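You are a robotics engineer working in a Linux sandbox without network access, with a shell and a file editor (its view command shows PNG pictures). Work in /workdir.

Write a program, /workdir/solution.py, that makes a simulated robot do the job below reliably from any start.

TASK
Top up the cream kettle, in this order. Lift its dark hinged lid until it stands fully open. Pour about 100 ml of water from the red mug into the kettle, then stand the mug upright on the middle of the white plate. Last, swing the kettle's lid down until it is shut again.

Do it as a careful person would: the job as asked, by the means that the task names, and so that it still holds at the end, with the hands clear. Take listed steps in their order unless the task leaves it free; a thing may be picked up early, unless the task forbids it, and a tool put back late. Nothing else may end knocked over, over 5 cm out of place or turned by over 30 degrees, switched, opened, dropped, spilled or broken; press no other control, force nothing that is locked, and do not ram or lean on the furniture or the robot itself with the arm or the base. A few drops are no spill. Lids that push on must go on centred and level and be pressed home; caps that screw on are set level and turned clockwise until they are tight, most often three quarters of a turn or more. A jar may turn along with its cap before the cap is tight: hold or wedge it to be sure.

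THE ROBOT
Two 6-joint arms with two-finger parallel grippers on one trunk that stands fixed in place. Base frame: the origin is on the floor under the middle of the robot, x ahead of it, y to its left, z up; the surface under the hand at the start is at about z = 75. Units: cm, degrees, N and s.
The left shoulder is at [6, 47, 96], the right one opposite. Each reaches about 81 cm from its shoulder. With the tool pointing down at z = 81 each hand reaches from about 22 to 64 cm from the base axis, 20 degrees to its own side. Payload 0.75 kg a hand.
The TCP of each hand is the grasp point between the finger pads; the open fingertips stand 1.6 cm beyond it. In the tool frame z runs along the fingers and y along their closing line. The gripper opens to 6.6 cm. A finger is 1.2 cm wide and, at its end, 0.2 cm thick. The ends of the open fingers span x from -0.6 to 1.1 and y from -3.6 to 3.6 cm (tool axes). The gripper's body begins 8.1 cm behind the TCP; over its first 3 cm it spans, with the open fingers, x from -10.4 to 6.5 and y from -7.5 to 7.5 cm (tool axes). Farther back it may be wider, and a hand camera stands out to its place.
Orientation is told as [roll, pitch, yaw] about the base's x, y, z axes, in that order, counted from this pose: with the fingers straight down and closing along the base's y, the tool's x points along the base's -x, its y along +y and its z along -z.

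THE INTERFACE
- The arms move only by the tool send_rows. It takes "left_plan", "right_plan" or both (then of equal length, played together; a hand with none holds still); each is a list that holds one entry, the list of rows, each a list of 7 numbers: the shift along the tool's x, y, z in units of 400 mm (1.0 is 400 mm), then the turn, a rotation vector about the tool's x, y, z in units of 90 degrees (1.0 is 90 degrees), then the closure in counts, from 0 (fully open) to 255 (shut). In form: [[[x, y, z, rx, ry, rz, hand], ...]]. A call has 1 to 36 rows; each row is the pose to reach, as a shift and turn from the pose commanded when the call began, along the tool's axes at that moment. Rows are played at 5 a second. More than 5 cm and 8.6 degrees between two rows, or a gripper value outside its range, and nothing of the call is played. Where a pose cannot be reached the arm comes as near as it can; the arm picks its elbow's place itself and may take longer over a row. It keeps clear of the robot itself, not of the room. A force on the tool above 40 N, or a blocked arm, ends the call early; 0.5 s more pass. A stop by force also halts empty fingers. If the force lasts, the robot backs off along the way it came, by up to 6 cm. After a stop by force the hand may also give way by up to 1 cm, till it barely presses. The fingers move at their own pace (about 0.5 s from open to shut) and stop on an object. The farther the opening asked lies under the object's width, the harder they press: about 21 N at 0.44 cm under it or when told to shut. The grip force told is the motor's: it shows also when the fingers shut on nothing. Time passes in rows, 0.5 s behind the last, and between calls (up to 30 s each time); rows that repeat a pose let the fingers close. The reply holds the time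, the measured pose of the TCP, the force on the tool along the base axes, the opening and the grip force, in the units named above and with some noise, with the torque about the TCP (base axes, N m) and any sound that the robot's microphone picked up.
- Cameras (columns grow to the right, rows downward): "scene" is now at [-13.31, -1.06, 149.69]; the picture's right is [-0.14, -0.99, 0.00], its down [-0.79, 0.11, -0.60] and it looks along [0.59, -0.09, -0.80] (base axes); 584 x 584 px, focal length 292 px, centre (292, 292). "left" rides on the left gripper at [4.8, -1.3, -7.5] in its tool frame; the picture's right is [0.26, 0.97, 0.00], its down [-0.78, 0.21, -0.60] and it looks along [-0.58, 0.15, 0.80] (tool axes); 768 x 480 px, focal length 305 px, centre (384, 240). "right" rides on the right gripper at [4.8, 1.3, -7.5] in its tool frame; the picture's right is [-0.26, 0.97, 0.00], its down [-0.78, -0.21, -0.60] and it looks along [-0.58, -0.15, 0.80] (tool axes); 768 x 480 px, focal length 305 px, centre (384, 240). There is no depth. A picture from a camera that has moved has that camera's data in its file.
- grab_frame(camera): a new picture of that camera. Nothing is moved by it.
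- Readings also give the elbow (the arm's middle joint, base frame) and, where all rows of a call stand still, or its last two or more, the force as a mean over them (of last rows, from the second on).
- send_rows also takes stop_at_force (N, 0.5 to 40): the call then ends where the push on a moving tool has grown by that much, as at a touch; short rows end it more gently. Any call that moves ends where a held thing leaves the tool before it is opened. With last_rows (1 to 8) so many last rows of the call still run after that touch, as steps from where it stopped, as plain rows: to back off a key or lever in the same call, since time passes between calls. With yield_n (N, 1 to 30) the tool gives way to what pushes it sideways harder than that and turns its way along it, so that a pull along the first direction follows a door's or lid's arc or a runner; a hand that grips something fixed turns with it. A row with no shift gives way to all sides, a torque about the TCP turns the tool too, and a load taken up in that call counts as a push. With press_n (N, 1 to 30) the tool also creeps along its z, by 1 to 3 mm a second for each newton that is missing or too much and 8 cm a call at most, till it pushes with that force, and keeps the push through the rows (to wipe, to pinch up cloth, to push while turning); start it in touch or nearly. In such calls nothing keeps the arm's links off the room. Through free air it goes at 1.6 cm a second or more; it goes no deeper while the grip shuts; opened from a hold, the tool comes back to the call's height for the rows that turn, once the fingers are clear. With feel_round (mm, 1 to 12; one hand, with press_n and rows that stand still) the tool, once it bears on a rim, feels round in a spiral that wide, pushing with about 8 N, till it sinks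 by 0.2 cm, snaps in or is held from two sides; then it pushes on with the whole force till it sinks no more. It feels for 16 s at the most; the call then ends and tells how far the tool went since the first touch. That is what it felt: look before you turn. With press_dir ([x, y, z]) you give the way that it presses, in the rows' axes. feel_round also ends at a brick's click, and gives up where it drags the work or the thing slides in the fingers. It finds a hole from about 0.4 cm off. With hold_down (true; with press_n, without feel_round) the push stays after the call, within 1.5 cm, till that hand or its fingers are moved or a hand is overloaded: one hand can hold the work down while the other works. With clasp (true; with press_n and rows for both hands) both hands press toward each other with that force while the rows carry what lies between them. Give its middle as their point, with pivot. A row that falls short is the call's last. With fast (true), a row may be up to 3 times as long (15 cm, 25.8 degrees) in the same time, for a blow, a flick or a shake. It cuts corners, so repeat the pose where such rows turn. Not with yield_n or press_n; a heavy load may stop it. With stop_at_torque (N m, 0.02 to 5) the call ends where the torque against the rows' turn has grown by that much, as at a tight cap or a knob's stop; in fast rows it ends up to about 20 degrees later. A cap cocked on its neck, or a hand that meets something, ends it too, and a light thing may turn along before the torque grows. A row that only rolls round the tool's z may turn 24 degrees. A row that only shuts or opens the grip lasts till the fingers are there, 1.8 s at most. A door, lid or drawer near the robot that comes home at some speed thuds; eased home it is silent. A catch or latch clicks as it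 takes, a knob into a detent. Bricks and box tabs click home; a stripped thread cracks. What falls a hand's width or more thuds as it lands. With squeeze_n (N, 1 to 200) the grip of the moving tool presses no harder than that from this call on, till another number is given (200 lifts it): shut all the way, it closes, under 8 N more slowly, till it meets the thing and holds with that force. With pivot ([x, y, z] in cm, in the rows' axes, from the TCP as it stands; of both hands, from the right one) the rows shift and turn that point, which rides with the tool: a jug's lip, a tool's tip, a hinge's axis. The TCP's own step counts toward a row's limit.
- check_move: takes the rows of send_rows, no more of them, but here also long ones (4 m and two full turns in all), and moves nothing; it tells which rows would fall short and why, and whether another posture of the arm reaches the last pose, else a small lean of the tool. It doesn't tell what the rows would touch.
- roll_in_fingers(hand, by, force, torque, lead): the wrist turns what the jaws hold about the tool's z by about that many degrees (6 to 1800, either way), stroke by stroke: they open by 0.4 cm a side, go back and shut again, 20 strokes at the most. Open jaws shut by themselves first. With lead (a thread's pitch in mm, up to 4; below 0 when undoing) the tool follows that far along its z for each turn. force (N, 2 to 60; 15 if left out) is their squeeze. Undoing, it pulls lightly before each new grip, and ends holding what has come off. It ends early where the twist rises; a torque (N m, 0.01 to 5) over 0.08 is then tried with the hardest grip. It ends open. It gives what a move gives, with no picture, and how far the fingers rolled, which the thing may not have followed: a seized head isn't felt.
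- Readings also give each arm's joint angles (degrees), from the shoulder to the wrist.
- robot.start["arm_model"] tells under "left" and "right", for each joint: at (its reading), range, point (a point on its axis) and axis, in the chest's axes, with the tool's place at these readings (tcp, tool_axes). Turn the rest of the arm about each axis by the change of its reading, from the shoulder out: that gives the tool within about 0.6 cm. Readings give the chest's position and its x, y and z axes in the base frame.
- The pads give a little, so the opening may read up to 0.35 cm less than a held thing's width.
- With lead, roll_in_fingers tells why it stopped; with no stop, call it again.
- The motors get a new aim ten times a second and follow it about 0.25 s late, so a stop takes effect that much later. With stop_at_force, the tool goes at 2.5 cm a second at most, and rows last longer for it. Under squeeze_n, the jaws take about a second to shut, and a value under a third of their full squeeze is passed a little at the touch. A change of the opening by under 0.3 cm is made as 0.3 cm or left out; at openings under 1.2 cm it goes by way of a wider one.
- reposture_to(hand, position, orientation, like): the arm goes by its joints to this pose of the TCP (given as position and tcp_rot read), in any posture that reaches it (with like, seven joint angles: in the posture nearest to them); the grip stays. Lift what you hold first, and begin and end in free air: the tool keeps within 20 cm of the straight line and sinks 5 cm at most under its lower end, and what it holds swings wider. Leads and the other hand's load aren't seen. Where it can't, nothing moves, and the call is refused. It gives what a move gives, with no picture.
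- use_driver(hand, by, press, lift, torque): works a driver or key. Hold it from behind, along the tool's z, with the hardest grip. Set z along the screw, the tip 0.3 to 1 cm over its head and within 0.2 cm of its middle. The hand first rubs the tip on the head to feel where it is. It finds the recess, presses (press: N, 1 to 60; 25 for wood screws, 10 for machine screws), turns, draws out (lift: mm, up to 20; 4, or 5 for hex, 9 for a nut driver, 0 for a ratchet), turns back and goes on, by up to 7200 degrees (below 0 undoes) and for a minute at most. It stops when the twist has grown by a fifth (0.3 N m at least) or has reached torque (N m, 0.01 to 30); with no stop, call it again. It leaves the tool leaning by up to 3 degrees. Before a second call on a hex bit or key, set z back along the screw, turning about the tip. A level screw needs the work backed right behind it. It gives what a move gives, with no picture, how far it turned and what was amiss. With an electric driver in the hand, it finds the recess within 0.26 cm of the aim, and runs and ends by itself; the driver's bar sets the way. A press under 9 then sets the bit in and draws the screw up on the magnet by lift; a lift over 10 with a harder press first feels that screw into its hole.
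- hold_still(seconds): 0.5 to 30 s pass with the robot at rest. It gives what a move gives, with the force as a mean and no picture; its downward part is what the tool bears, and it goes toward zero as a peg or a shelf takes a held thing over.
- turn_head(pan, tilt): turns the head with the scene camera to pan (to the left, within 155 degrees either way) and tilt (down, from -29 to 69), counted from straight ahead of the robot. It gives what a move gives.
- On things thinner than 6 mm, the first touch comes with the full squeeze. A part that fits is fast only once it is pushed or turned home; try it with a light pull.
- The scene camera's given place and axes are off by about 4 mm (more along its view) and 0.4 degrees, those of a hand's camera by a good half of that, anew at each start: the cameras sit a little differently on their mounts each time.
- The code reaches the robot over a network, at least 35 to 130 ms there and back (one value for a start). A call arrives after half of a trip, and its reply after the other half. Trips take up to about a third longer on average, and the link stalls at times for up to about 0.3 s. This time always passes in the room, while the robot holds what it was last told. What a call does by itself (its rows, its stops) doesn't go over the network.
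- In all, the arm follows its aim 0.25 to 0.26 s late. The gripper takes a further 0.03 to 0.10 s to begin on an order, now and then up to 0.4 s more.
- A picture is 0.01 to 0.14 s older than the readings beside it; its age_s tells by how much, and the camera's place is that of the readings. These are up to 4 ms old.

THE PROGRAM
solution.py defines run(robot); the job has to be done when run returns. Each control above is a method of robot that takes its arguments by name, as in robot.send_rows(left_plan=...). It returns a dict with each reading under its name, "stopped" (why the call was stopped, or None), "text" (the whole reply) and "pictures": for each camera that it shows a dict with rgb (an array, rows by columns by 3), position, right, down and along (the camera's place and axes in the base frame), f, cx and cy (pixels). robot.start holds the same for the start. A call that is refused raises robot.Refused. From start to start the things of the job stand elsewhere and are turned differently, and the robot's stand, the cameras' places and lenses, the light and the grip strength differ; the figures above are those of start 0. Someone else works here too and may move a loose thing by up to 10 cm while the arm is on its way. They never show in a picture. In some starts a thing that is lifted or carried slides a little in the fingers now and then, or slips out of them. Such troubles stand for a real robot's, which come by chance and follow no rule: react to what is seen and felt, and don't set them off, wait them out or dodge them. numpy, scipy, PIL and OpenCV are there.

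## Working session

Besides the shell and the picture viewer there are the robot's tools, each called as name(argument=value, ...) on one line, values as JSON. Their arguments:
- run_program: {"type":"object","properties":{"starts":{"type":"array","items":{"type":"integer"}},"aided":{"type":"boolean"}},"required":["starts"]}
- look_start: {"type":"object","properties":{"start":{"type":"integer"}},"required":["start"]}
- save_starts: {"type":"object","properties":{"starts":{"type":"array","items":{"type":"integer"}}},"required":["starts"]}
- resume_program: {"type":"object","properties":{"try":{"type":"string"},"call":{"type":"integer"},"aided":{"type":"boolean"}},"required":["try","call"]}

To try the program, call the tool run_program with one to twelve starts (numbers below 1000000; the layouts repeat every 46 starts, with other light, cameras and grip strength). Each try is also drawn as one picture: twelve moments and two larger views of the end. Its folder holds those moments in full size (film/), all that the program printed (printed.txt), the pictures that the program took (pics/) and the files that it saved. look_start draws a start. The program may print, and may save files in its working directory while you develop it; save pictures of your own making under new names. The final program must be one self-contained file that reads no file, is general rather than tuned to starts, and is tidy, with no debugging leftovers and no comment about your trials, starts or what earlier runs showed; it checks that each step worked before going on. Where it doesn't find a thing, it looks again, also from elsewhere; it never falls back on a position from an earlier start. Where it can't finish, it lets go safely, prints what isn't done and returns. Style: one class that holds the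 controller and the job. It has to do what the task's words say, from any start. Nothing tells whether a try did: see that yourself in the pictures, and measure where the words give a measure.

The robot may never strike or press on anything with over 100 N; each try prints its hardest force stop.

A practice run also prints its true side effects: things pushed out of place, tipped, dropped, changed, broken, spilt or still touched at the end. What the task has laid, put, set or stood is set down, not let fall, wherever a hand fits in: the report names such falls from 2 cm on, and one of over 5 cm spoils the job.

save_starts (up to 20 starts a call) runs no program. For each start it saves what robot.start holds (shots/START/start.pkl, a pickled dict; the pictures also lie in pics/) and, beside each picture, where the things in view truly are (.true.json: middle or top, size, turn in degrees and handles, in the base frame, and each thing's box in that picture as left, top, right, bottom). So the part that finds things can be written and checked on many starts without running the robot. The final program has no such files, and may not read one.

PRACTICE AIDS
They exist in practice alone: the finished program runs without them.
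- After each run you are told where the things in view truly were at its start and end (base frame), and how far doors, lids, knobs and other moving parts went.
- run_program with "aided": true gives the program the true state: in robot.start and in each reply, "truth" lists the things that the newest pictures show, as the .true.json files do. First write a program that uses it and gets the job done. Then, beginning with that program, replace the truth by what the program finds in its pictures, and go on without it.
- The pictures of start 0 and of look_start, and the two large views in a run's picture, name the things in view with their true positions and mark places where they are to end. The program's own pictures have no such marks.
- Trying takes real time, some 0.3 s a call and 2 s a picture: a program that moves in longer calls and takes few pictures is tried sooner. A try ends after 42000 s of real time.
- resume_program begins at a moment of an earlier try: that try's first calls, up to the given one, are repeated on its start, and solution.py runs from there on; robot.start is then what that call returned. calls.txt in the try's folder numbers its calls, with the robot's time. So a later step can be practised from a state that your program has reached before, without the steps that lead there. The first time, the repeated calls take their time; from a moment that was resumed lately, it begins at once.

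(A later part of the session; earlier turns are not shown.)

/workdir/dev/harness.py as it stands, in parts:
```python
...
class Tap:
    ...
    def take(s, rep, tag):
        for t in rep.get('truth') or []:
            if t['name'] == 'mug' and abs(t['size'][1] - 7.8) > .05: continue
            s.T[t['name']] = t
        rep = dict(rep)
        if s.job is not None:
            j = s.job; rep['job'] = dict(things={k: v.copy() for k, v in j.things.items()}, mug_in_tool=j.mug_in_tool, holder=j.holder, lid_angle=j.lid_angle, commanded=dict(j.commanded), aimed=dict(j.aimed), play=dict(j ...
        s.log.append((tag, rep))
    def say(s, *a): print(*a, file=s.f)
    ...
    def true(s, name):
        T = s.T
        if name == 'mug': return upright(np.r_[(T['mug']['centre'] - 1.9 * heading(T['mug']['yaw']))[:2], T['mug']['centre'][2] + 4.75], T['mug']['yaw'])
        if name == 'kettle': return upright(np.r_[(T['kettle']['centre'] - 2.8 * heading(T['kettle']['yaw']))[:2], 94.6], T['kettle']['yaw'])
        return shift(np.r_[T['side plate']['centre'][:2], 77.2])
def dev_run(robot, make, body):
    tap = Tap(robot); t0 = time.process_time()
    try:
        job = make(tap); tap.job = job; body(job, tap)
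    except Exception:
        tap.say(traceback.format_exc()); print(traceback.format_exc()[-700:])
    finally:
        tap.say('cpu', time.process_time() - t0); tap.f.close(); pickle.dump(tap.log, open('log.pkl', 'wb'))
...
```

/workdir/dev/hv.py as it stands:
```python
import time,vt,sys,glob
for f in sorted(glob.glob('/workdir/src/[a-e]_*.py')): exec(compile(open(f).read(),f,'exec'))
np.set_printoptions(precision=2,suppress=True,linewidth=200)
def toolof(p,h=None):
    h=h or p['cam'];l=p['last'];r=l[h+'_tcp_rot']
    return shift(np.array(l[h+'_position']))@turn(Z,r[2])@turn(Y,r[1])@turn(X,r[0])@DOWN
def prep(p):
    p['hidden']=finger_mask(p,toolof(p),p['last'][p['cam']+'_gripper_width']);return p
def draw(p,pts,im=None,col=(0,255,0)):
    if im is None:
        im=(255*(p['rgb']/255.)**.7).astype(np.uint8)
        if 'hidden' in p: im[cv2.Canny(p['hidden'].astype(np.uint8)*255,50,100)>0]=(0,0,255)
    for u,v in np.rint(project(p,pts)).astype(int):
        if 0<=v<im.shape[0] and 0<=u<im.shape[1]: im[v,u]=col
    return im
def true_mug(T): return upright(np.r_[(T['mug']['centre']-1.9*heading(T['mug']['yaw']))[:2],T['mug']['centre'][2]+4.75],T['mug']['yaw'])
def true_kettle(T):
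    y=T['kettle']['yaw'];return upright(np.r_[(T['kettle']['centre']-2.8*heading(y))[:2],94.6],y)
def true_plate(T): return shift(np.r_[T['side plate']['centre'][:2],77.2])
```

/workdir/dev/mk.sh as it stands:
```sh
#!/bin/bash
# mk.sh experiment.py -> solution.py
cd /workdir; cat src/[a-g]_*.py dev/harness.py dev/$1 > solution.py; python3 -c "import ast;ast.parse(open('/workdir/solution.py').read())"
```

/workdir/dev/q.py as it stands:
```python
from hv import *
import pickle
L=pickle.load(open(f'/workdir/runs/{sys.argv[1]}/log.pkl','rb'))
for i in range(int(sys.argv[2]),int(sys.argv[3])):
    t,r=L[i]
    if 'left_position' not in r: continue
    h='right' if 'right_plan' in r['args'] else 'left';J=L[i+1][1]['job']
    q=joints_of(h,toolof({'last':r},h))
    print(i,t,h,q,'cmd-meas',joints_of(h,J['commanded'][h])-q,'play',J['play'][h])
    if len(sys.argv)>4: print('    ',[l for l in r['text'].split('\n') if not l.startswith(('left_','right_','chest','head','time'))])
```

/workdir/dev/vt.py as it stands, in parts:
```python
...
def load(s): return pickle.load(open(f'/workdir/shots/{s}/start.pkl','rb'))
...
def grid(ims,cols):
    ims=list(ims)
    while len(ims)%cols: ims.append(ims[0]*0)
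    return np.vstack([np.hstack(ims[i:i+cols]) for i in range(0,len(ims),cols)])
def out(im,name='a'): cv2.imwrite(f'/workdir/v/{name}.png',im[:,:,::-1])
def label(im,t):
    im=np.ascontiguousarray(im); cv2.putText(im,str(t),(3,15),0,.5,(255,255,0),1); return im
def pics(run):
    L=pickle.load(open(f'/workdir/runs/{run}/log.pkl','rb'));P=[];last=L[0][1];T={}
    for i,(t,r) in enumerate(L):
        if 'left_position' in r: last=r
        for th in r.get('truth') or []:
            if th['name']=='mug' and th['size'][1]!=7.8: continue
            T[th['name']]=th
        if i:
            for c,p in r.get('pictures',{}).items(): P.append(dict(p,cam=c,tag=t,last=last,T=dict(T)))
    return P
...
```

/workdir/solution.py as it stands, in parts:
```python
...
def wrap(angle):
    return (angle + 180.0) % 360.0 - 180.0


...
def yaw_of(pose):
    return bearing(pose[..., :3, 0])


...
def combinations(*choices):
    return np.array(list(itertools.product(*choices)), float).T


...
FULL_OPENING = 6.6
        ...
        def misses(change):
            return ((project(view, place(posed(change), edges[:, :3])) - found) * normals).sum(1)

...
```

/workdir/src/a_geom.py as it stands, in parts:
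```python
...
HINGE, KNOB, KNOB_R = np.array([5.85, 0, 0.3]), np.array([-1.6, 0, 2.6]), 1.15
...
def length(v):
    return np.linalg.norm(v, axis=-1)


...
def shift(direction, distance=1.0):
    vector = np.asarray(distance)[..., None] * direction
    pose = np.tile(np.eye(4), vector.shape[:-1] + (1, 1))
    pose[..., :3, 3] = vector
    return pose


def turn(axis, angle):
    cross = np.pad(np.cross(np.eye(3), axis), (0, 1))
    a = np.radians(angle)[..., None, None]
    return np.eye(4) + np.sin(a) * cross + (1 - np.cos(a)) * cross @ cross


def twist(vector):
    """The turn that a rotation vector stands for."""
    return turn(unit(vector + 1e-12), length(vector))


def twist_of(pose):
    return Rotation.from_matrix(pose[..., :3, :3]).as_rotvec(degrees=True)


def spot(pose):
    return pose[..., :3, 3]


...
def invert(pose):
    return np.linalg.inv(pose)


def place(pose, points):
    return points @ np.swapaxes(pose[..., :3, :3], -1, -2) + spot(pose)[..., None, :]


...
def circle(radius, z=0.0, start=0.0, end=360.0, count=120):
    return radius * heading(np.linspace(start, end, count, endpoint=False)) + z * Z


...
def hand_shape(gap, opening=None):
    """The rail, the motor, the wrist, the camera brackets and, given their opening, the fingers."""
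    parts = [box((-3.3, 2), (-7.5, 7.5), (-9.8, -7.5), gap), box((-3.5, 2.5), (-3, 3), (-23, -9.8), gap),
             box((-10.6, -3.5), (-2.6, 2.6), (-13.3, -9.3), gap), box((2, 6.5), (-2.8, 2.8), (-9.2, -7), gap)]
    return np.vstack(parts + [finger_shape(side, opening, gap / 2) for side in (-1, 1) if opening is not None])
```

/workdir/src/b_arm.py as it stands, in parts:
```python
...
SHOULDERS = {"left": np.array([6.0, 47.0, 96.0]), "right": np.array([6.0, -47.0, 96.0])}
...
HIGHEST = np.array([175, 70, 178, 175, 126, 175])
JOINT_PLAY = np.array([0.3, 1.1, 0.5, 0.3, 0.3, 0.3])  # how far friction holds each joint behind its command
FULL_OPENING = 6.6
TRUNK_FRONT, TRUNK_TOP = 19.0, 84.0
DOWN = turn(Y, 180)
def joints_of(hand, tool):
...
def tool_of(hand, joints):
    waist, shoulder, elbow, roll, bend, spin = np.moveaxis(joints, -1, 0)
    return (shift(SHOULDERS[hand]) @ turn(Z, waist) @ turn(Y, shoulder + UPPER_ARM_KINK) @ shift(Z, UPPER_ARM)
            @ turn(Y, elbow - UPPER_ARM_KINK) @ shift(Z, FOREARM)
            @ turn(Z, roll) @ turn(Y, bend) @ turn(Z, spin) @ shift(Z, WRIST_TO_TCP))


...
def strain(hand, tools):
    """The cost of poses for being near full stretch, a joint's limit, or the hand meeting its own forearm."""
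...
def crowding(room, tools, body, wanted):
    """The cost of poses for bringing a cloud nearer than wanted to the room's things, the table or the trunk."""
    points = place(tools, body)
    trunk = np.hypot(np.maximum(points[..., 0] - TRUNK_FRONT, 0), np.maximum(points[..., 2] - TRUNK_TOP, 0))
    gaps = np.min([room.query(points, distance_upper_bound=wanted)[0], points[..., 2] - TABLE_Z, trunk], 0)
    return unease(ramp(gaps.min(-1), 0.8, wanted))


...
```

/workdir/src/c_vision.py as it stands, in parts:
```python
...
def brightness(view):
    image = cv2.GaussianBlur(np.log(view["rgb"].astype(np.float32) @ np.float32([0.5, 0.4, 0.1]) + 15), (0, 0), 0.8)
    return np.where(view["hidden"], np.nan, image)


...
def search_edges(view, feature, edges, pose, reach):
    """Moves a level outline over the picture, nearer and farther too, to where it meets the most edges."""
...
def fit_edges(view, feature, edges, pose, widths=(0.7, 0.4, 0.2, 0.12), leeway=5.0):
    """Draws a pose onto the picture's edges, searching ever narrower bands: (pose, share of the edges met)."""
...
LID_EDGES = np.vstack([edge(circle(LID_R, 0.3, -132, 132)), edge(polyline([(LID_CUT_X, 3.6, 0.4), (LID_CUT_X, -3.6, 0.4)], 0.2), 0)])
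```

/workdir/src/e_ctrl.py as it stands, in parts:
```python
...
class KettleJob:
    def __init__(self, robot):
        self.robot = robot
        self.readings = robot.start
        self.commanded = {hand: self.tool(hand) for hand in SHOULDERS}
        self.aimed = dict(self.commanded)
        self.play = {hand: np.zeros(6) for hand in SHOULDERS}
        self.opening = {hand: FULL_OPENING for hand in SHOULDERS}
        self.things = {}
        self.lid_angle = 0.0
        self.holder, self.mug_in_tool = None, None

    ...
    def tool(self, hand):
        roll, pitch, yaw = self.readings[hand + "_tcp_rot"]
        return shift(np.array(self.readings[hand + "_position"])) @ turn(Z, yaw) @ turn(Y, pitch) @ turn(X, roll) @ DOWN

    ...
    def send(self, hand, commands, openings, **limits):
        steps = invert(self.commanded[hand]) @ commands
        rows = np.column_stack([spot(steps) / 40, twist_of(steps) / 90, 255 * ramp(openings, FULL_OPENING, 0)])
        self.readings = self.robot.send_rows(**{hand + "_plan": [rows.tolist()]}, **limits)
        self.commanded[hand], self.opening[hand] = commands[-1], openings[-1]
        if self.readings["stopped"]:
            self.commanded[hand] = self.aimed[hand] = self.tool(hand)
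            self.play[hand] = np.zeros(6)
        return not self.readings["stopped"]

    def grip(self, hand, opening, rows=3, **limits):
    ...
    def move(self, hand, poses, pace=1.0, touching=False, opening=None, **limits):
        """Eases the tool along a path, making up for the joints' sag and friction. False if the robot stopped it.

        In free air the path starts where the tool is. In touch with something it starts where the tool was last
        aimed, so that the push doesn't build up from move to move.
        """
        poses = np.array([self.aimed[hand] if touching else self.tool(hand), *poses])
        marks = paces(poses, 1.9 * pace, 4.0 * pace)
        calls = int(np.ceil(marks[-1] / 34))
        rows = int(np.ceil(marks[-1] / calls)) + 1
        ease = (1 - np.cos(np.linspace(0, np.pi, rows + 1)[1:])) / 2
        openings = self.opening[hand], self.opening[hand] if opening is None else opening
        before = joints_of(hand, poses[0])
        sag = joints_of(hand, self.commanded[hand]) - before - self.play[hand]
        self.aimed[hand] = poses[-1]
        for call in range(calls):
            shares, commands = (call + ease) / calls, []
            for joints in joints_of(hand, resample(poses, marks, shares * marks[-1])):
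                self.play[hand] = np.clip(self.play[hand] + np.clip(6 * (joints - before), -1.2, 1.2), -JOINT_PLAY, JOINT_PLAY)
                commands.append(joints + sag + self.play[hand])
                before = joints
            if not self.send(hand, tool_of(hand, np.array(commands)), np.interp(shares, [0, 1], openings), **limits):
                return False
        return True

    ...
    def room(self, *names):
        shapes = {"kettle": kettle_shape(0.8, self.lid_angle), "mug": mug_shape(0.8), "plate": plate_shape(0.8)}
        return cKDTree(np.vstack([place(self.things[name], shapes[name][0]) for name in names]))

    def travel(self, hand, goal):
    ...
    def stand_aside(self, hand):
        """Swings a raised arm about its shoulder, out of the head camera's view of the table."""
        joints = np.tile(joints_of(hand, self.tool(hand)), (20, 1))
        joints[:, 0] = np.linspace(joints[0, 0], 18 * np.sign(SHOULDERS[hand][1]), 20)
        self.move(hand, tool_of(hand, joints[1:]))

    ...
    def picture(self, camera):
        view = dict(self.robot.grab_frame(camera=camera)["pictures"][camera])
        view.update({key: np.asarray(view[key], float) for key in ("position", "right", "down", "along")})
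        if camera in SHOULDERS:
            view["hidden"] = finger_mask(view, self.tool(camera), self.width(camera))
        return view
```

```bash
cd /workdir; python3 - <<'E'
import pickle
L=pickle.load(open('runs/009_start10/log.pkl','rb'));print([k for k in L[7][1]])
s=open('src/e_ctrl.py').read()
s=s.replace('''        if self.readings["stopped"]:
            self.commanded[hand] = self.aimed[hand] = self.tool(hand)
            self.play[hand] = np.zeros(6)
        return not self.readings["stopped"]
''','''        cut_short = bool(self.readings["stopped"]) or "out of reach" in self.readings["text"]
        if cut_short:
            self.commanded[hand] = self.aimed[hand] = self.tool(hand)
            self.play[hand] = np.zeros(6)
        return not cut_short
''')
s=s.replace('''        sag = joints_of(hand, self.commanded[hand]) - before - self.play[hand]
''','''        lag = np.clip(joints_of(hand, self.commanded[hand]) - before, -JOINT_PLAY - 1, JOINT_PLAY + 1)
        self.commanded[hand] = tool_of(hand, before + lag)
        self.play[hand] = np.clip(lag - JOINT_SAG, -JOINT_PLAY, JOINT_PLAY)
        sag = lag - self.play[hand]
''')
s=s.replace("        self.play = {hand: np.zeros(6) for hand in SHOULDERS}\n","").replace("            self.play[hand] = np.zeros(6)\n","").replace("self.play[hand]","play")
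open('src/e_ctrl.py','w').write(s)
s=open('src/b_arm.py').read()
s=s.replace("JOINT_PLAY = np.array([0.3, 1.1, 0.5, 0.3, 0.3, 0.3])  # how far friction holds each joint behind its command\n","JOINT_PLAY = np.array([0.25, 1.05, 0.45, 0.4, 0.35, 0.4])  # how far friction holds each joint behind its command\nJOINT_SAG = np.array([0, -0.3, 0, 0, 0, 0])  # and how far the arm's weight does\n")
open('src/b_arm.py','w').write(s)
E
sed -i 's/, play=dict(j.play)//' dev/harness.py; sed -i "s/,'play',J\['play'\]\[h\]//" dev/q.py
cat > dev/e7.py <<'E'
def body(j, tap):
    h = 'left'
    j.stand_aside('right'); j.stand_aside('left'); j.picture('scene')
    for n in ('kettle', 'mug', 'plate'): j.things[n] = tap.true(n)
    v = j.picture(h); cam = np.eye(4); cam[:3] = np.column_stack([v['right'], v['down'], v['along'], v['position']]); cam = invert(j.tool(h)) @ cam
    rng = np.random.default_rng(1); k = j.things['kettle']; N = 4000
    tools = k @ turn(Z, rng.uniform(0, 360, N)) @ turn(Y, rng.uniform(0, 50, N)) @ shift(Z, rng.uniform(17, 22, N)) @ DOWN @ turn(Z, rng.uniform(0, 360, N)) @ turn(X, -8) @ invert(cam)
    tools = tools[strain(h, tools) < .3][:200]; tools = list(tools[crowding(j.room('kettle'), tools, hand_shape(2, 6.6), 5) < .05][:26])
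    while tools:
        i = np.argmin(length((joints_of(h, np.array(tools)) - joints_of(h, j.tool(h))))); g = tools.pop(i)
        try: j.travel(h, g)
        except RuntimeError as e: tap.say(e); continue
        j.picture(h)
    h = 'right'
    for y in (-20, 0):
      for z in (76, 80, 84):
        way = shift(np.array([[x, y, z] for x in np.arange(32, 10, -1.)])) @ DOWN
        st = invert(j.commanded[h]) @ way
        r = tap.r.check_move(right_plan=[np.column_stack([spot(st) / 40, twist_of(st) / 90, np.zeros(len(st))]).tolist()])
        tap.say('CHECK', y, z, r['text'][:200])
def run(robot): dev_run(robot, KettleJob, body)
E
dev/mk.sh e7.py
```

```text
['stopped', 'text', 'time_s', 'left_position', 'left_tcp_rot', 'left_force', 'left_moment', 'left_gripper_width', 'left_grip_force', 'left_joint angles', 'left_elbow', 'right_position', 'right_tcp_rot', 'right_force', 'right_moment', 'right_gripper_width', 'right_grip_force', 'right_joint angles', 'right_elbow', 'right hand out of reach, approached as far as the arm can', "right joints allow a turn about the tool's z of", 'chest position', 'chest axes', 'head pan, tilt', 'truth', 'pictures', 'job', 'args']
```

run_program(starts=[20,12,27,32], aided=true)

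```text
start 20: the program ran to its end; ended at 82 s after 62 calls; force stops 0; side effects: none; picture: runs/010_start20/film.png
truly, at the start (base frame, cm): kettle lid middle [49.3, 8.6, 94.9], turned to -0.0 degrees (shut 0.0, open 82.0); mug middle [34.1, -10.2, 79.7], turned -78.0 degrees; kettle middle [50.5, 11.2, 84.8], turned 65.0 degrees; side plate middle [33.6, -44.2, 76.1], turned -124.0 degrees
truly, at the end (base frame, cm): kettle lid middle [49.3, 8.6, 94.9], turned to -0.0 degrees (shut 0.0, open 82.0); mug middle [34.1, -10.2, 79.7], turned -78.0 degrees; kettle middle [50.5, 11.2, 84.8], turned 65.0 degrees; side plate middle [33.6, -44.2, 76.1], turned -124.0 degrees; lid middle [57.0, 32.0, 85.3], turned -80.0 degrees; choc spread jar middle [57.0, 32.0, 80.5], turned -80.0 degrees; kettle switch middle [60.3, 9.3, 77.2], turned to -0.0 degrees (shut 0.0, open 14.0); mug middle [73.9, 6.3, 79.8], turned -20.0 degrees; salt drum lid middle [81.4, 20.5, 92.8], turned -65.0 degrees; salt drum middle [81.4, 20.5, 84.0], turned -65.0 degrees
truly, parts that move: kettle lid turns from 0 (shut) to 82 (open) degrees: -0 at the start, -0 to -0 on the way, -0 at the end; dial turns from 0 (shut) to 355 (open) degrees: 0 at the start, 0 to 0 on the way, 0 at the end; kettle switch turns from 0 (shut) to 14 (open) degrees: -0 at the start, -0 to -0 on the way, -0 at the end; kitchen scale tare button slides from 0 (shut) to 2 (open) mm: -0 at the start, -0 to -0 on the way, -0 at the end

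start 12: the program ran to its end; ended at 92 s after 62 calls; force stops 0; side effects: none; picture: runs/010_start12/film.png
truly, at the start (base frame, cm): kettle lid middle [39.2, 13.7, 94.9], turned to -0.0 degrees (shut 0.0, open 82.0); mug middle [27.4, -14.4, 79.7], turned -121.0 degrees; kettle middle [38.9, 16.5, 84.8], turned 97.0 degrees; side plate middle [31.2, -34.2, 76.1], turned 93.0 degrees
truly, at the end (base frame, cm): kettle lid middle [39.2, 13.7, 94.9], turned to -0.0 degrees (shut 0.0, open 82.0); mug middle [27.4, -14.4, 79.7], turned -121.0 degrees; kettle middle [38.9, 16.5, 84.8], turned 97.0 degrees; side plate middle [31.2, -34.2, 76.1], turned 93.0 degrees; lid middle [52.0, 37.0, 85.3], turned -80.0 degrees; choc spread jar middle [52.0, 37.0, 80.5], turned -80.0 degrees; mug middle [68.9, 11.3, 79.8], turned -20.0 degrees; baking tray middle [65.0, -66.5, 75.9], turned 0.0 degrees; wooden spoon middle [63.0, -47.5, 75.8], turned 2.0 degrees
truly, parts that move: kettle lid turns from 0 (shut) to 82 (open) degrees: -0 at the start, -0 to -0 on the way, -0 at the end; dial turns from 0 (shut) to 355 (open) degrees: 0 at the start, 0 to 0 on the way, 0 at the end; kettle switch turns from 0 (shut) to 14 (open) degrees: -0 at the start, -0 to -0 on the way, -0 at the end

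start 27: the program ran to its end; ended at 105 s after 66 calls; force stops 0; side effects: none; picture: runs/010_start27/film.png
truly, at the start (base frame, cm): kettle lid middle [46.2, 21.0, 94.9], turned to -0.0 degrees (shut 0.0, open 82.0); mug middle [28.7, -4.6, 79.7], turned 139.0 degrees; kettle middle [48.9, 20.8, 84.8], turned -3.0 degrees; side plate middle [31.7, -35.2, 76.1], turned -176.0 degrees; kettle switch middle [50.8, 11.0, 77.2], turned to -0.0 degrees (shut 0.0, open 14.0); lid middle [57.0, 37.0, 85.3], turned -80.0 degrees
truly, at the end (base frame, cm): kettle lid middle [46.2, 21.0, 94.9], turned to -0.0 degrees (shut 0.0, open 82.0); mug middle [28.7, -4.6, 79.7], turned 139.0 degrees; kettle middle [48.9, 20.8, 84.8], turned -3.0 degrees; side plate middle [31.7, -35.2, 76.1], turned -176.0 degrees; kettle switch middle [50.8, 11.0, 77.2], turned to -0.0 degrees (shut 0.0, open 14.0); lid middle [57.0, 37.0, 85.3], turned -80.0 degrees; choc spread jar middle [57.0, 37.0, 80.5], turned -80.0 degrees; mug middle [73.9, 11.3, 79.8], turned -20.0 degrees; salt drum lid middle [81.5, 25.5, 92.8], turned -65.0 degrees; salt drum middle [81.5, 25.5, 84.0], turned -65.0 degrees
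truly, parts that move: kettle lid turns from 0 (shut) to 82 (open) degrees: -0 at the start, -0 to -0 on the way, -0 at the end; kettle switch turns from 0 (shut) to 14 (open) degrees: -0 at the start, -0 to -0 on the way, -0 at the end; dial turns from 0 (shut) to 355 (open) degrees: 0 at the start, 0 to 0 on the way, 0 at the end; kitchen scale tare button slides from 0 (shut) to 2 (open) mm: -0 at the start, -0 to -0 on the way, -0 at the end

start 32: the program ran to its end; ended at 96 s after 66 calls; force stops 0; side effects: none; picture: runs/010_start32/film.png
truly, at the start (base frame, cm): kettle lid middle [46.5, 36.1, 94.9], turned to -0.0 degrees (shut 0.0, open 82.0); mug middle [32.8, 1.2, 79.7], turned 140.0 degrees; kettle middle [43.7, 35.9, 84.8], turned -175.0 degrees; side plate middle [33.3, -22.8, 76.1], turned 140.0 degrees; kettle switch middle [40.5, 45.4, 77.2], turned to -0.0 degrees (shut 0.0, open 14.0); lid middle [57.0, 52.0, 85.3], turned -80.0 degrees; choc spread jar middle [57.0, 52.0, 80.5], turned -80.0 degrees
truly, at the end (base frame, cm): kettle lid middle [46.5, 36.1, 94.9], turned to -0.0 degrees (shut 0.0, open 82.0); mug middle [32.8, 1.2, 79.7], turned 140.0 degrees; kettle middle [43.7, 35.9, 84.8], turned -175.0 degrees; side plate middle [33.3, -22.8, 76.1], turned 140.0 degrees; lid middle [57.0, 52.0, 85.3], turned -80.0 degrees; kettle switch middle [40.5, 45.4, 77.2], turned to -0.0 degrees (shut 0.0, open 14.0); choc spread jar middle [57.0, 52.0, 80.5], turned -80.0 degrees; salt drum lid middle [81.4, 40.5, 92.8], turned -65.0 degrees; mug middle [73.9, 26.3, 79.8], turned -20.0 degrees; salt drum middle [81.4, 40.5, 84.0], turned -65.0 degrees
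truly, parts that move: kettle lid turns from 0 (shut) to 82 (open) degrees: -0 at the start, -0 to -0 on the way, -0 at the end; kettle switch turns from 0 (shut) to 14 (open) degrees: -0 at the start, -0 to -0 on the way, -0 at the end; kitchen scale tare button slides from 0 (shut) to 2 (open) mm: -0 at the start, -0 to -0 on the way, -0 at the end
```

```bash
cd /workdir/dev; grep -h -e CHECK -A3 ../runs/010_start20/dev.txt | cut -c1-260; grep -h -e reach -e way -e cpu -e Error ../runs/010_*/dev.txt | cut -c1-300 | grep -v CHECK | head -20
python3 - <<'E'
s=open('vt.py').read()
s=s.replace("tag=t,last=last,T=dict(T))","tag=t,last=last,T=dict(T),job=r.get('job'),call=i)")
open('vt.py','w').write(s)
E
cat > c1.py <<'E'
from hv import *
import pickle
D={}
for run in ('010_start20','010_start12','010_start27','010_start32'):
    ims=[];D[run]=[]
    for p in vt.pics(run)[2:]:
        prep(p);tp=true_kettle(p['T']);f=brightness(p);tool=toolof(p)
        b,q=fit_edges(p,f,LID_EDGES,search_edges(p,f,LID_EDGES,tp,5),leeway=15)
        D[run].append((tool,b,tp,q))
        if run=='010_start20': print(joints_of('left',tool).round(),spot(b)-spot(tp),twist_of(b@invert(tp)).round(1),round(q,2))
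        im=draw(p,place(b,np.vstack([LID_EDGES[:,:3],KNOB+circle(KNOB_R,count=30)])));ims.append(im[50:330,244:524])
    print(run,np.array([d[3] for d in D[run]]))
    if run=='010_start20': vt.out(vt.grid(ims[:24],6))
pickle.dump(D,open('/tmp/c1.pkl','wb'))
E
python3 c1.py
```

```text
CHECK -20 76 right hand would fall short: row 11, 12, 13, 14, 15, 16, 17, 18, 19, 20, 21, 22 (row 11: the arm would meet the robot's body; short by 1.1 cm and 0.0 degrees; no clear posture reaches the last pose fr
CHECK -20 80 right hand would fall short: row 14, 15, 16, 17, 18, 19, 20, 21, 22 (row 14: the arm would meet the robot's body; short by 0.4 cm and 0.0 degrees; no clear posture reaches the last pose from here)
CHECK -20 84 right hand would fall short: row 15, 16, 17, 18, 19, 20, 21, 22 (row 15: the arm would meet the robot's body; short by 0.6 cm and 0.0 degrees; no clear posture reaches the last pose from here)
CHECK 0 76 right hand would fall short: row 13, 14, 15, 16, 17, 18, 19, 20, 21, 22 (row 13: the arm would meet the robot's body; short by 0.3 cm and 0.0 degrees; no clear posture reaches the last pose from here)
CHECK 0 80 right hand would fall short: row 15, 16, 17, 18, 19, 20, 21, 22 (row 15: the arm would meet the robot's body; short by 1.3 cm and 0.0 degrees; no clear posture reaches the last pose from here)
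CHECK 0 84 right hand would fall short: row 15, 16, 17, 18, 19, 20, 21, 22 (row 15: the arm would meet the robot's body; short by 0.5 cm and 0.0 degrees; no clear posture reaches the last pose from here)
cpu 0.8709825699999999
cpu 0.87504187
cpu 0.8709825699999999
cpu 0.9486064679999999
cpu 1.090556719
[-29.  29.  55. -33.  86. -51.] [ 0.3  -0.18 -0.98] [ 3.1 -2.2  0.3] 0.82
[-23.  25.  72. -47.  75. -42.] [-0.33 -0.22 -1.6 ] [ 2.9 -2.1 -0.6] 0.84
[-19.  19.  84. -57.  72. -30.] [-0.63 -0.14 -1.96] [ 2.3 -1.7 -0.6] 0.78
[-14.  38.  67. -72.  87. -60.] [-1.11 -0.66 -2.56] [ 1.7 -1.1 -0.6] 0.63
[-11.  43.  61. -76.  92. -70.] [-1.06 -0.65 -2.6 ] [ 2.7 -0.8  0.5] 0.74
[-21.  46.  42. -53.  91. -98.] [-0.31 -0.67 -1.86] [ 1.8 -2.   0.3] 0.68
[-32.  38.  43. -27.  88. -93.] [ 0.43 -0.51 -0.68] [ 3.4  5.6 -1.1] 0.67
[-29.  32.  50. -32.  83. -90.] [ 0.35 -0.28 -0.95] [ 1.8  0.4 -0.2] 0.83
[-31.  28.  63. -29.  72. -92.] [ 0.13 -0.37 -0.79] [ 2.6  0.7 -0.9] 0.74
[-30.  23.  74. -36.  61. -89.] [-0.14 -0.37 -0.97] [ 2.1 -0.6 -1.2] 0.76
[ -27.   27.   63.  -37.   71. -112.] [ 0.07 -0.23 -1.29] [ 1.4 -2.3 -0.2] 0.83
[ -35.   30.   57.  -20.   73. -117.] [ 0.29 -0.51 -0.51] [ 4.4  2.2 -1.2] 0.63
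[ -22.   22.   82.  -51.   55. -149.] [-0.65 -0.37 -1.71] [ 1.6 -1.6 -2.1] 0.85
[ -29.    7.   99.  -43.   32. -140.] [-0.47 -0.43 -0.97] [ 1.7 -3.1 -1.5] 0.91
[ -25.    7.  104.  -59.   31. -144.] [-0.87 -0.5  -1.45] [ 1.  -2.2 -1.2] 0.87
[ -51.    7.  102.   34.   25. -160.] [-0.76 -1.97  0.77] [ 1.2 -4.7 -4.5] 0.82
[-44.  20.  70.  -4.  68. -59.] [ 0.33 -0.69  0.14] [ 2.  -5.6 -1.9] 0.76
[-44.  28.  55.  -1.  87. -22.] [ 0.49 -0.59  0.19] [ 1.9 -5.4 -0.3] 0.84
[-43.  26.  59.  -1.  83. -17.] [ 0.4  -0.64  0.15] [ 1.9 -5.3 -0.4] 0.84
[-55.  21.  77.  35.  69.  47.] [-0.08 -1.62  1.01] [ 0.5 -5.1 -1.5] 0.76
[-54.  16.  85.  40.  56.  90.] [-0.22 -1.72  0.88] [ 0.4 -4.2 -2.1] 0.75
[-61.  18.  91.  64.  53. 117.] [-0.71 -2.51  1.11] [ 1.3 -4.1 -4.1] 0.74
[-48.  19.  76.  21.  56. 155.] [ 0.18 -1.13  0.59] [ 0.8 -3.  -3.2] 0.82
[-49.   9.  98.  34.  29. 162.] [-0.7  -1.82  0.73] [ 1.8 -3.3 -2.9] 0.76
[-48.  -1. 118.  88.  17.  76.] [-1.93 -2.33 -0.05] [ 0.5 -3.7  0.1] 0.68
[-55.   1. 122. 104.  33.  48.] [-2.05 -2.82 -0.06] [ 1.1 -4.1 -0.1] 0.67
010_start20 [0.82 0.84 0.78 0.63 0.74 0.68 0.67 0.83 0.74 0.76 0.83 0.63 0.85 0.91 0.87 0.82 0.76 0.84 0.84 0.76 0.75 0.74 0.82 0.76 0.68 0.67]
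010_start12 [0.79 0.82 0.77 0.64 0.78 0.68 0.52 0.3  0.36 0.69 0.7  0.79 0.8  0.52 0.86 0.62 0.46 0.82 0.61 0.82 0.88 0.83 0.48 0.7  0.73 0.83]
010_start27 [0.66 0.77 0.81 0.73 0.84 0.84 0.84 0.85 0.86 0.86 0.46 0.8  0.93 0.87 0.87 0.78 0.63 0.74 0.86 0.48 0.85 0.83 0.38 0.7  0.86 0.68]
010_start32 [0.71 0.75 0.75 0.89 0.87 0.86 0.8  0.83 0.76 0.89 0.52 0.84 0.9  0.8  0.8  0.85 0.87 0.73 0.81 0.73 0.74 0.82 0.67 0.57 0.77 0.73]
```

View /workdir/v/a.png

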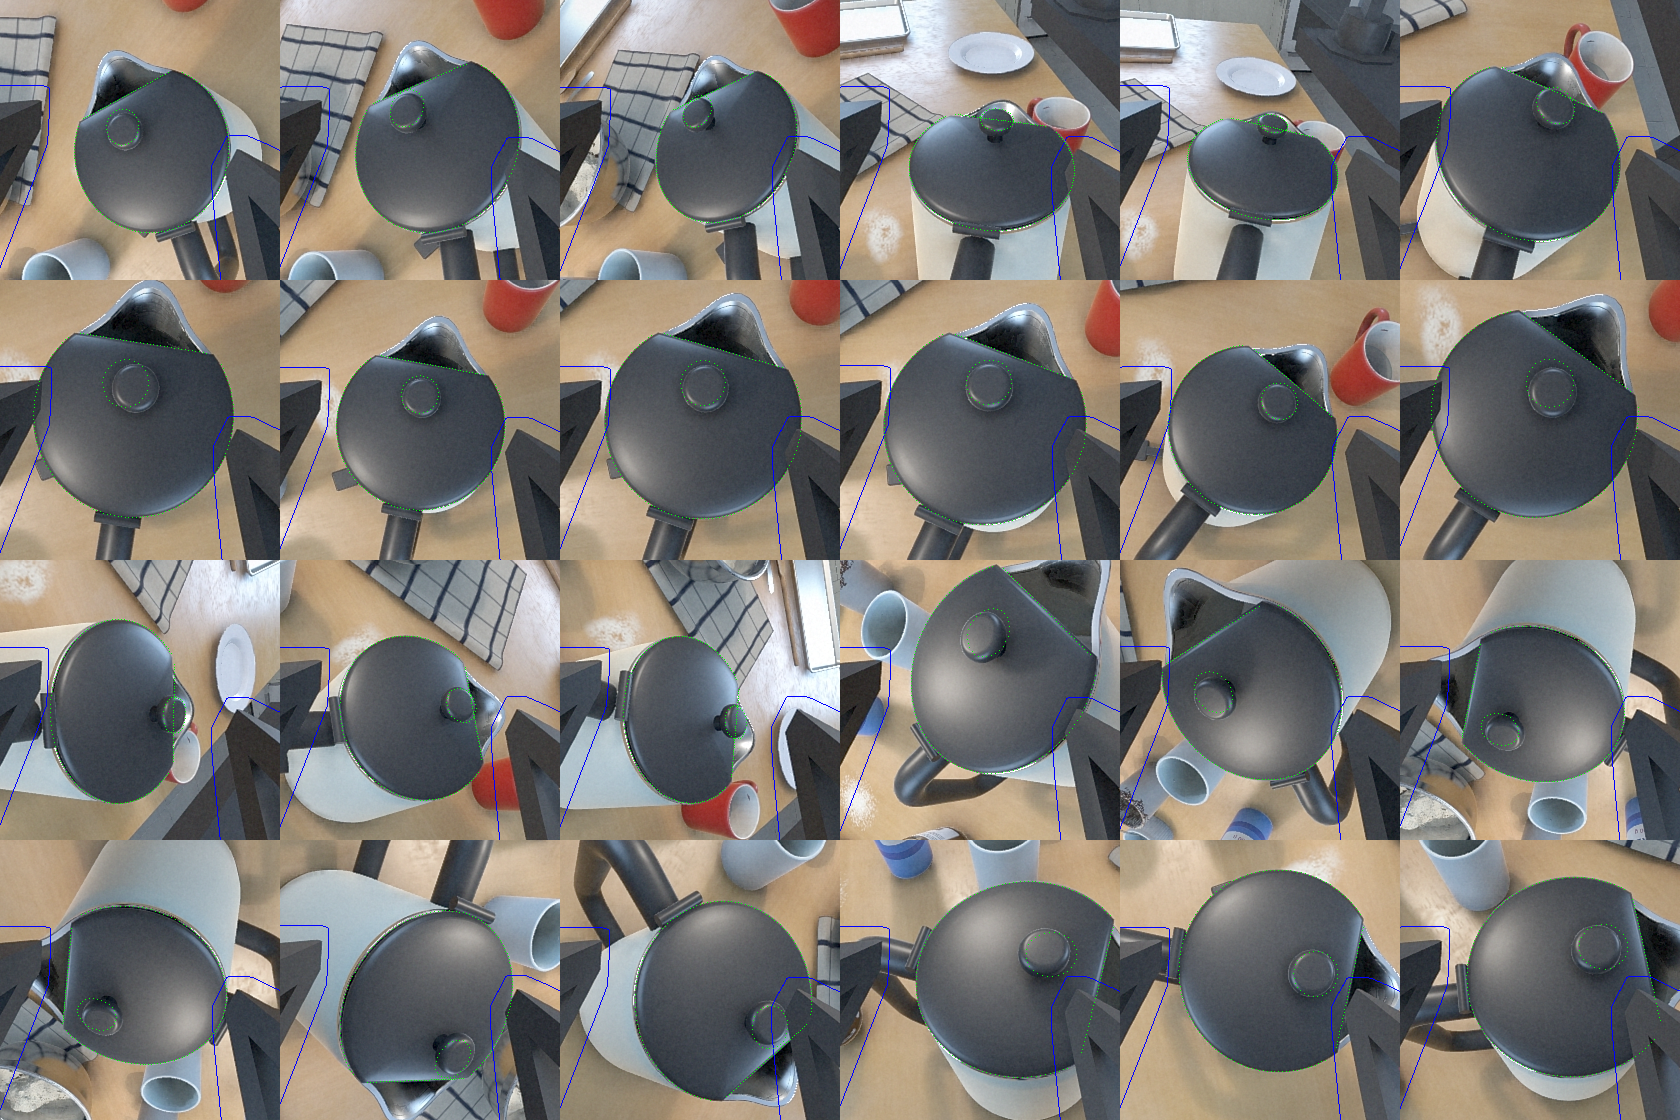

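```bash
cd /workdir/dev; cat > c2.py <<'E'
from hv import *
import pickle
D=pickle.load(open('/tmp/c1.pkl','rb'))
def grav(q):
    # d(height)/dq of hand cm and wrist
    def H(q):
        t=tool_of('left',q);return (spot(t)-11*t[...,:3,2])[...,2]
    return np.stack([-(H(q+.01*e)-H(q))/np.radians(.01) for e in np.eye(6)],-1)/[1,50,40,11,11,1]
for run,d in D.items():
    d=[x for x in d if x[3]>.55]
    tool=np.array([x[0] for x in d]);b=np.array([x[1] for x in d]);tp=d[0][2];q=joints_of('left',tool);rel=invert(tool)@b;g=grav(q)
    print(run,len(d),'raw',np.abs(spot(b)-spot(tp)).max(0))
    for mode in range(4):
        def res(x,show=False):
            dq=x[:6]+(mode>=2)*x[12:18]*g+(mode>=3)*x[18:24]*np.tanh(g*20)
            e=tool_of('left',q+dq)@(shift(x[6:9]+[4.8,-1.3,-7.5])@twist(x[9:12])@shift(np.array([-4.8,1.3,7.5])) if mode else np.eye(4))@rel
            r=spot(e)-spot(tp);w=twist_of(e@invert(tp))
            if show: return r.std(0),np.sqrt((w**2).mean(0))
            return np.r_[r.ravel(),w.ravel()*.06,x[:6]*.02,x[6:12]*.3,x[12:]*.05]
        x=optimize.least_squares(res,np.zeros(24),loss='soft_l1',f_scale=.15).x
        print('  ',mode,*res(x,True),'b',x[:6],*(['cam',x[6:12]] if mode==1 else []),*(['flex',x[13:17],'lash',x[19:23]] if mode>1 else []))
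E
python3 c2.py
```

```text
010_start20 26 raw [2.05 2.82 2.6 ]
   0 [0.07 0.04 0.08] [1.39 2.39 1.83] b [ 2.34 -0.04 -0.25 -4.33  1.83  0.69]
   1 [0.05 0.04 0.08] [1.3  2.33 1.7 ] b [ 2.38 -0.18 -0.12 -4.34  1.74  1.12] cam [ 0.09  0.04  0.12 -0.1  -0.29 -0.  ]
   2 [0.05 0.03 0.06] [1.31 2.33 1.7 ] b [ 2.41 -1.24 -0.28 -4.41  1.65  1.25] flex [ 0.94  0.39  0.06 -0.1 ] lash [0. 0. 0. 0.]
   3 [0.05 0.03 0.06] [1.31 2.33 1.7 ] b [ 2.41 -1.08 -0.15 -4.41  1.65  1.26] flex [0.95 0.26 0.04 0.15] lash [-0.17 -0.02  0.   -0.07]
010_start12 20 raw [0.68 0.98 0.85]
   0 [0.13 0.12 0.09] [1.62 2.51 1.5 ] b [ 0.83  0.43 -0.06 -1.55  0.67  0.42]
   1 [0.12 0.08 0.07] [1.63 2.49 1.43] b [ 0.81  0.4  -0.18 -1.54  0.77  0.05] cam [-0.13  0.04  0.04  0.15 -0.02 -0.  ]
   2 [0.12 0.08 0.06] [1.62 2.49 1.43] b [ 0.82 -0.1   0.32 -1.55  0.69  0.05] flex [ 0.46 -0.54  0.08  0.29] lash [0. 0. 0. 0.]
   3 [0.11 0.08 0.06] [1.63 2.52 1.43] b [ 0.82 -0.04  0.14 -1.54  0.73  0.05] flex [ 0.45 -0.4   0.35  0.76] lash [-0.01  0.02 -0.11 -0.17]
010_start27 23 raw [1.25 0.49 1.17]
   0 [0.26 0.26 0.17] [1.13 1.13 2.18] b [ 0.19  1.34 -1.04 -0.05  0.21 -2.23]
   1 [0.12 0.1  0.16] [1.23 1.32 2.25] b [ 0.16  0.08 -0.32 -0.12 -0.29 -1.62] cam [-0.26  0.13  0.62  0.02  0.03 -0.01]
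   2 [0.12 0.1  0.16] [1.25 1.36 2.22] b [ 0.15  0.04 -1.2  -0.11 -0.27 -1.61] flex [-0.03  1.12  0.26  0.01] lash [0. 0. 0. 0.]
   3 [0.12 0.09 0.16] [1.25 1.36 2.21] b [ 0.14  0.06 -1.   -0.1  -0.26 -1.63] flex [-0.06  1.06  0.35 -0.41] lash [ 0.01 -0.16 -0.05  0.1 ]
010_start32 25 raw [0.67 0.92 1.05]
   0 [0.18 0.19 0.12] [1.58 1.73 1.57] b [-1.03  0.01  0.7   1.87 -0.45  1.15]
   1 [0.06 0.08 0.1 ] [1.54 1.66 1.24] b [-1.1  -0.01  0.47  2.02 -0.26  0.01] cam [-0.34 -0.08  0.04  0.08  0.1   0.01]
   2 [0.06 0.06 0.05] [1.55 1.65 1.2 ] b [-1.15 -1.43  0.95  2.1  -0.54 -0.08] flex [ 1.33 -0.21  0.25 -0.28] lash [0. 0. 0. 0.]
   3 [0.06 0.06 0.05] [1.55 1.64 1.2 ] b [-1.14 -1.24  0.78  2.09 -0.53 -0.09] flex [ 1.34 -0.16  0.21 -0.03] lash [-0.2   0.12  0.02 -0.07]
```

```bash
cd /workdir
cat >> src/d_plan.py <<'E'
def viewpoints(hand, thing, camera_in_tool, room, count):
    """Tool poses from which the hand camera sees a thing, with the wrist in postures as unlike as can be."""
    around, slant, roll = combinations(range(0, 360, 30), (10, 25, 40), range(0, 360, 30))
    tools = (thing @ turn(Z, around) @ turn(Y, slant) @ shift(Z, 19) @ DOWN @ turn(Z, roll) @ turn(X, -10)
             @ invert(camera_in_tool))
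    tools = tools[strain(hand, tools) < 0.5]
    tools = tools[crowding(room, tools, hand_shape(2.0, FULL_OPENING), 6.0) < 0.1]
    if len(tools) < count:
        raise RuntimeError(f"the {hand} hand can't get a look")
    postures = joints_of(hand, tools) * [0, 0, 0, 1, 1.5, 0.4]
    chosen = [length(postures - postures.mean(0)).argmin()]
    while len(chosen) < count:
        chosen.append(length(postures[:, None] - postures[chosen]).min(1).argmax())
    return tools[sorted(chosen, key=lambda index: postures[index, 5])]


def fit_offsets(hand, joints, seen_from_tool, guess):
    """The joints' zero errors and the camera's shift that make sightings of a standing thing agree, and the misses."""
    def sightings(x):
        return tool_of(hand, joints + x[:6]) @ shift(x[6:]) @ seen_from_tool

    def residuals(x):
        poses = sightings(x)
        middle, yaws = spot(poses).mean(0), wrap(yaw_of(poses) - yaw_of(guess))
        return np.r_[(spot(poses) - middle).ravel() / 0.15, (middle - spot(guess)) / [1.0, 1.0, 0.1],
                     np.degrees(poses[:, :2, 2]).ravel() / 3, yaws / 8, x / [2.5, 0.7, 0.7, 4, 2, 2.5, 0.25, 0.25, 0.3]]

    x = optimize.least_squares(residuals, np.zeros(9), loss="soft_l1").x
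    return x[:6], x[6:], length(spot(sightings(x)) - np.median(spot(sightings(x)), 0))


E
cd dev; cat > c3.py <<'E'
from hv import *
import pickle
D=pickle.load(open('/tmp/c1.pkl','rb'))
for run,d in D.items():
    d=[x for x in d if x[3]>.45]
    tool=np.array([x[0] for x in d]);b=np.array([x[1] for x in d]);tp=d[0][2];q=joints_of('left',tool);rel=invert(tool)@b
    P=q*[0,0,0,1,1.5,.4];ch=[length(P-P.mean(0)).argmin()]
    while len(ch)<7:
        ch.append(length(P[:,None]-P[ch]).min(1).argmax())
        if len(ch)<3: continue
        o,m,miss=fit_offsets('left',q[ch],rel[ch],shift(np.array([.6,-.5,0]))@tp)
        e=spot(tool_of('left',q+o)@shift(m)@rel)-spot(tp)
        print(run,len(ch),o,m,'miss %.2f'%miss.max(),'bias',e.mean(0),'rms %.2f max %.2f'%(length(e-e.mean(0)).mean(),length(e-e.mean(0)).max()))
ims=[]
for run in D:
    for p,(tool,b,tp,q) in zip(vt.pics(run)[2:],D[run]):
        if q<.62: ims.append(vt.label(draw(p,place(b,np.vstack([LID_EDGES[:,:3],KNOB+circle(KNOB_R,count=30)])))[50:330,244:524],f'{run} {q:.2f}'))
vt.out(vt.grid(ims,6))
E
python3 c3.py
```

```text
010_start20 3 [ 2.03 -0.05 -0.28 -4.5   1.66  0.42] [-0.01 -0.01  0.02] miss 0.08 bias [-0.17 -0.34  0.05] rms 0.10 max 0.27
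010_start20 4 [ 2.02 -0.03 -0.3  -4.47  1.68  0.59] [-0.    0.    0.01] miss 0.09 bias [-0.18 -0.34  0.05] rms 0.10 max 0.27
010_start20 5 [ 2.02 -0.03 -0.27 -4.5   1.69  0.48] [ 0.    0.   -0.01] miss 0.08 bias [-0.2  -0.33  0.04] rms 0.10 max 0.27
010_start20 6 [ 1.95 -0.11 -0.24 -4.36  1.66  0.5 ] [-0.01 -0.01  0.09] miss 0.11 bias [-0.2  -0.39  0.01] rms 0.09 max 0.25
010_start20 7 [ 1.94 -0.12 -0.21 -4.36  1.65  0.54] [-0.01  0.01  0.1 ] miss 0.13 bias [-0.22 -0.39  0.  ] rms 0.09 max 0.25
010_start12 3 [ 0.71  0.12  0.08 -1.67  0.52 -0.58] [-0.15 -0.    0.12] miss 0.05 bias [-0.27 -0.06 -0.24] rms 0.56 max 4.38
010_start12 4 [ 0.68  0.41 -0.1  -1.6   0.73 -0.66] [-0.14 -0.02 -0.01] miss 0.13 bias [-0.29 -0.02 -0.25] rms 0.55 max 4.37
010_start12 5 [ 0.69  0.36 -0.09 -1.62  0.74 -0.46] [-0.17 -0.02 -0.02] miss 0.12 bias [-0.3  -0.01 -0.22] rms 0.55 max 4.38
010_start12 6 [ 0.75  0.38 -0.09 -1.63  0.78  0.05] [-0.14  0.04 -0.03] miss 0.16 bias [-0.29  0.03 -0.22] rms 0.55 max 4.38
010_start12 7 [ 0.77  0.38 -0.26 -1.63  0.72  0.29] [-0.16  0.04  0.07] miss 0.19 bias [-0.17 -0.04 -0.21] rms 0.55 max 4.42
010_start27 3 [-0.34  0.16 -0.01  0.2   0.22 -1.49] [-0.14  0.13  0.32] miss 0.10 bias [-0.5   0.02  0.03] rms 0.31 max 2.58
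010_start27 4 [-0.28  0.13  0.01  0.15  0.09 -1.37] [-0.15  0.13  0.4 ] miss 0.16 bias [-0.42  0.   -0.02] rms 0.30 max 2.57
010_start27 5 [-0.27  0.13 -0.03  0.11  0.04 -1.45] [-0.18  0.13  0.42] miss 0.16 bias [-0.39 -0.02 -0.02] rms 0.29 max 2.56
010_start27 6 [ 0.26 -0.12 -0.23 -0.58 -0.82 -0.74] [-0.29  0.21  0.89] miss 0.60 bias [ 0.2  -0.21 -0.14] rms 0.36 max 2.44
010_start27 7 [ 0.2  -0.18 -0.06 -0.59 -0.76 -1.15] [-0.29  0.16  0.79] miss 0.67 bias [ 0.06 -0.18 -0.11] rms 0.36 max 2.44
010_start32 3 [-1.03  0.22  0.13  1.98 -0.34  1.  ] [-0.21 -0.06 -0.06] miss 0.08 bias [ 0.21 -0.06  0.12] rms 0.13 max 0.30
010_start32 4 [-1.02  0.18 -0.13  2.02 -0.38  0.77] [-0.33 -0.07  0.19] miss 0.08 bias [ 0.38 -0.06  0.05] rms 0.09 max 0.16
010_start32 5 [-1.01  0.21 -0.12  2.01 -0.39  0.64] [-0.3  -0.1   0.18] miss 0.11 bias [ 0.39 -0.05  0.03] rms 0.09 max 0.18
010_start32 6 [-1.    0.23 -0.1   2.   -0.36  0.64] [-0.3  -0.08  0.17] miss 0.12 bias [ 0.37 -0.04  0.02] rms 0.09 max 0.17
010_start32 7 [-1.03  0.25 -0.1   2.   -0.35  0.43] [-0.3  -0.1   0.18] miss 0.13 bias [ 0.35 -0.07  0.01] rms 0.09 max 0.17
```

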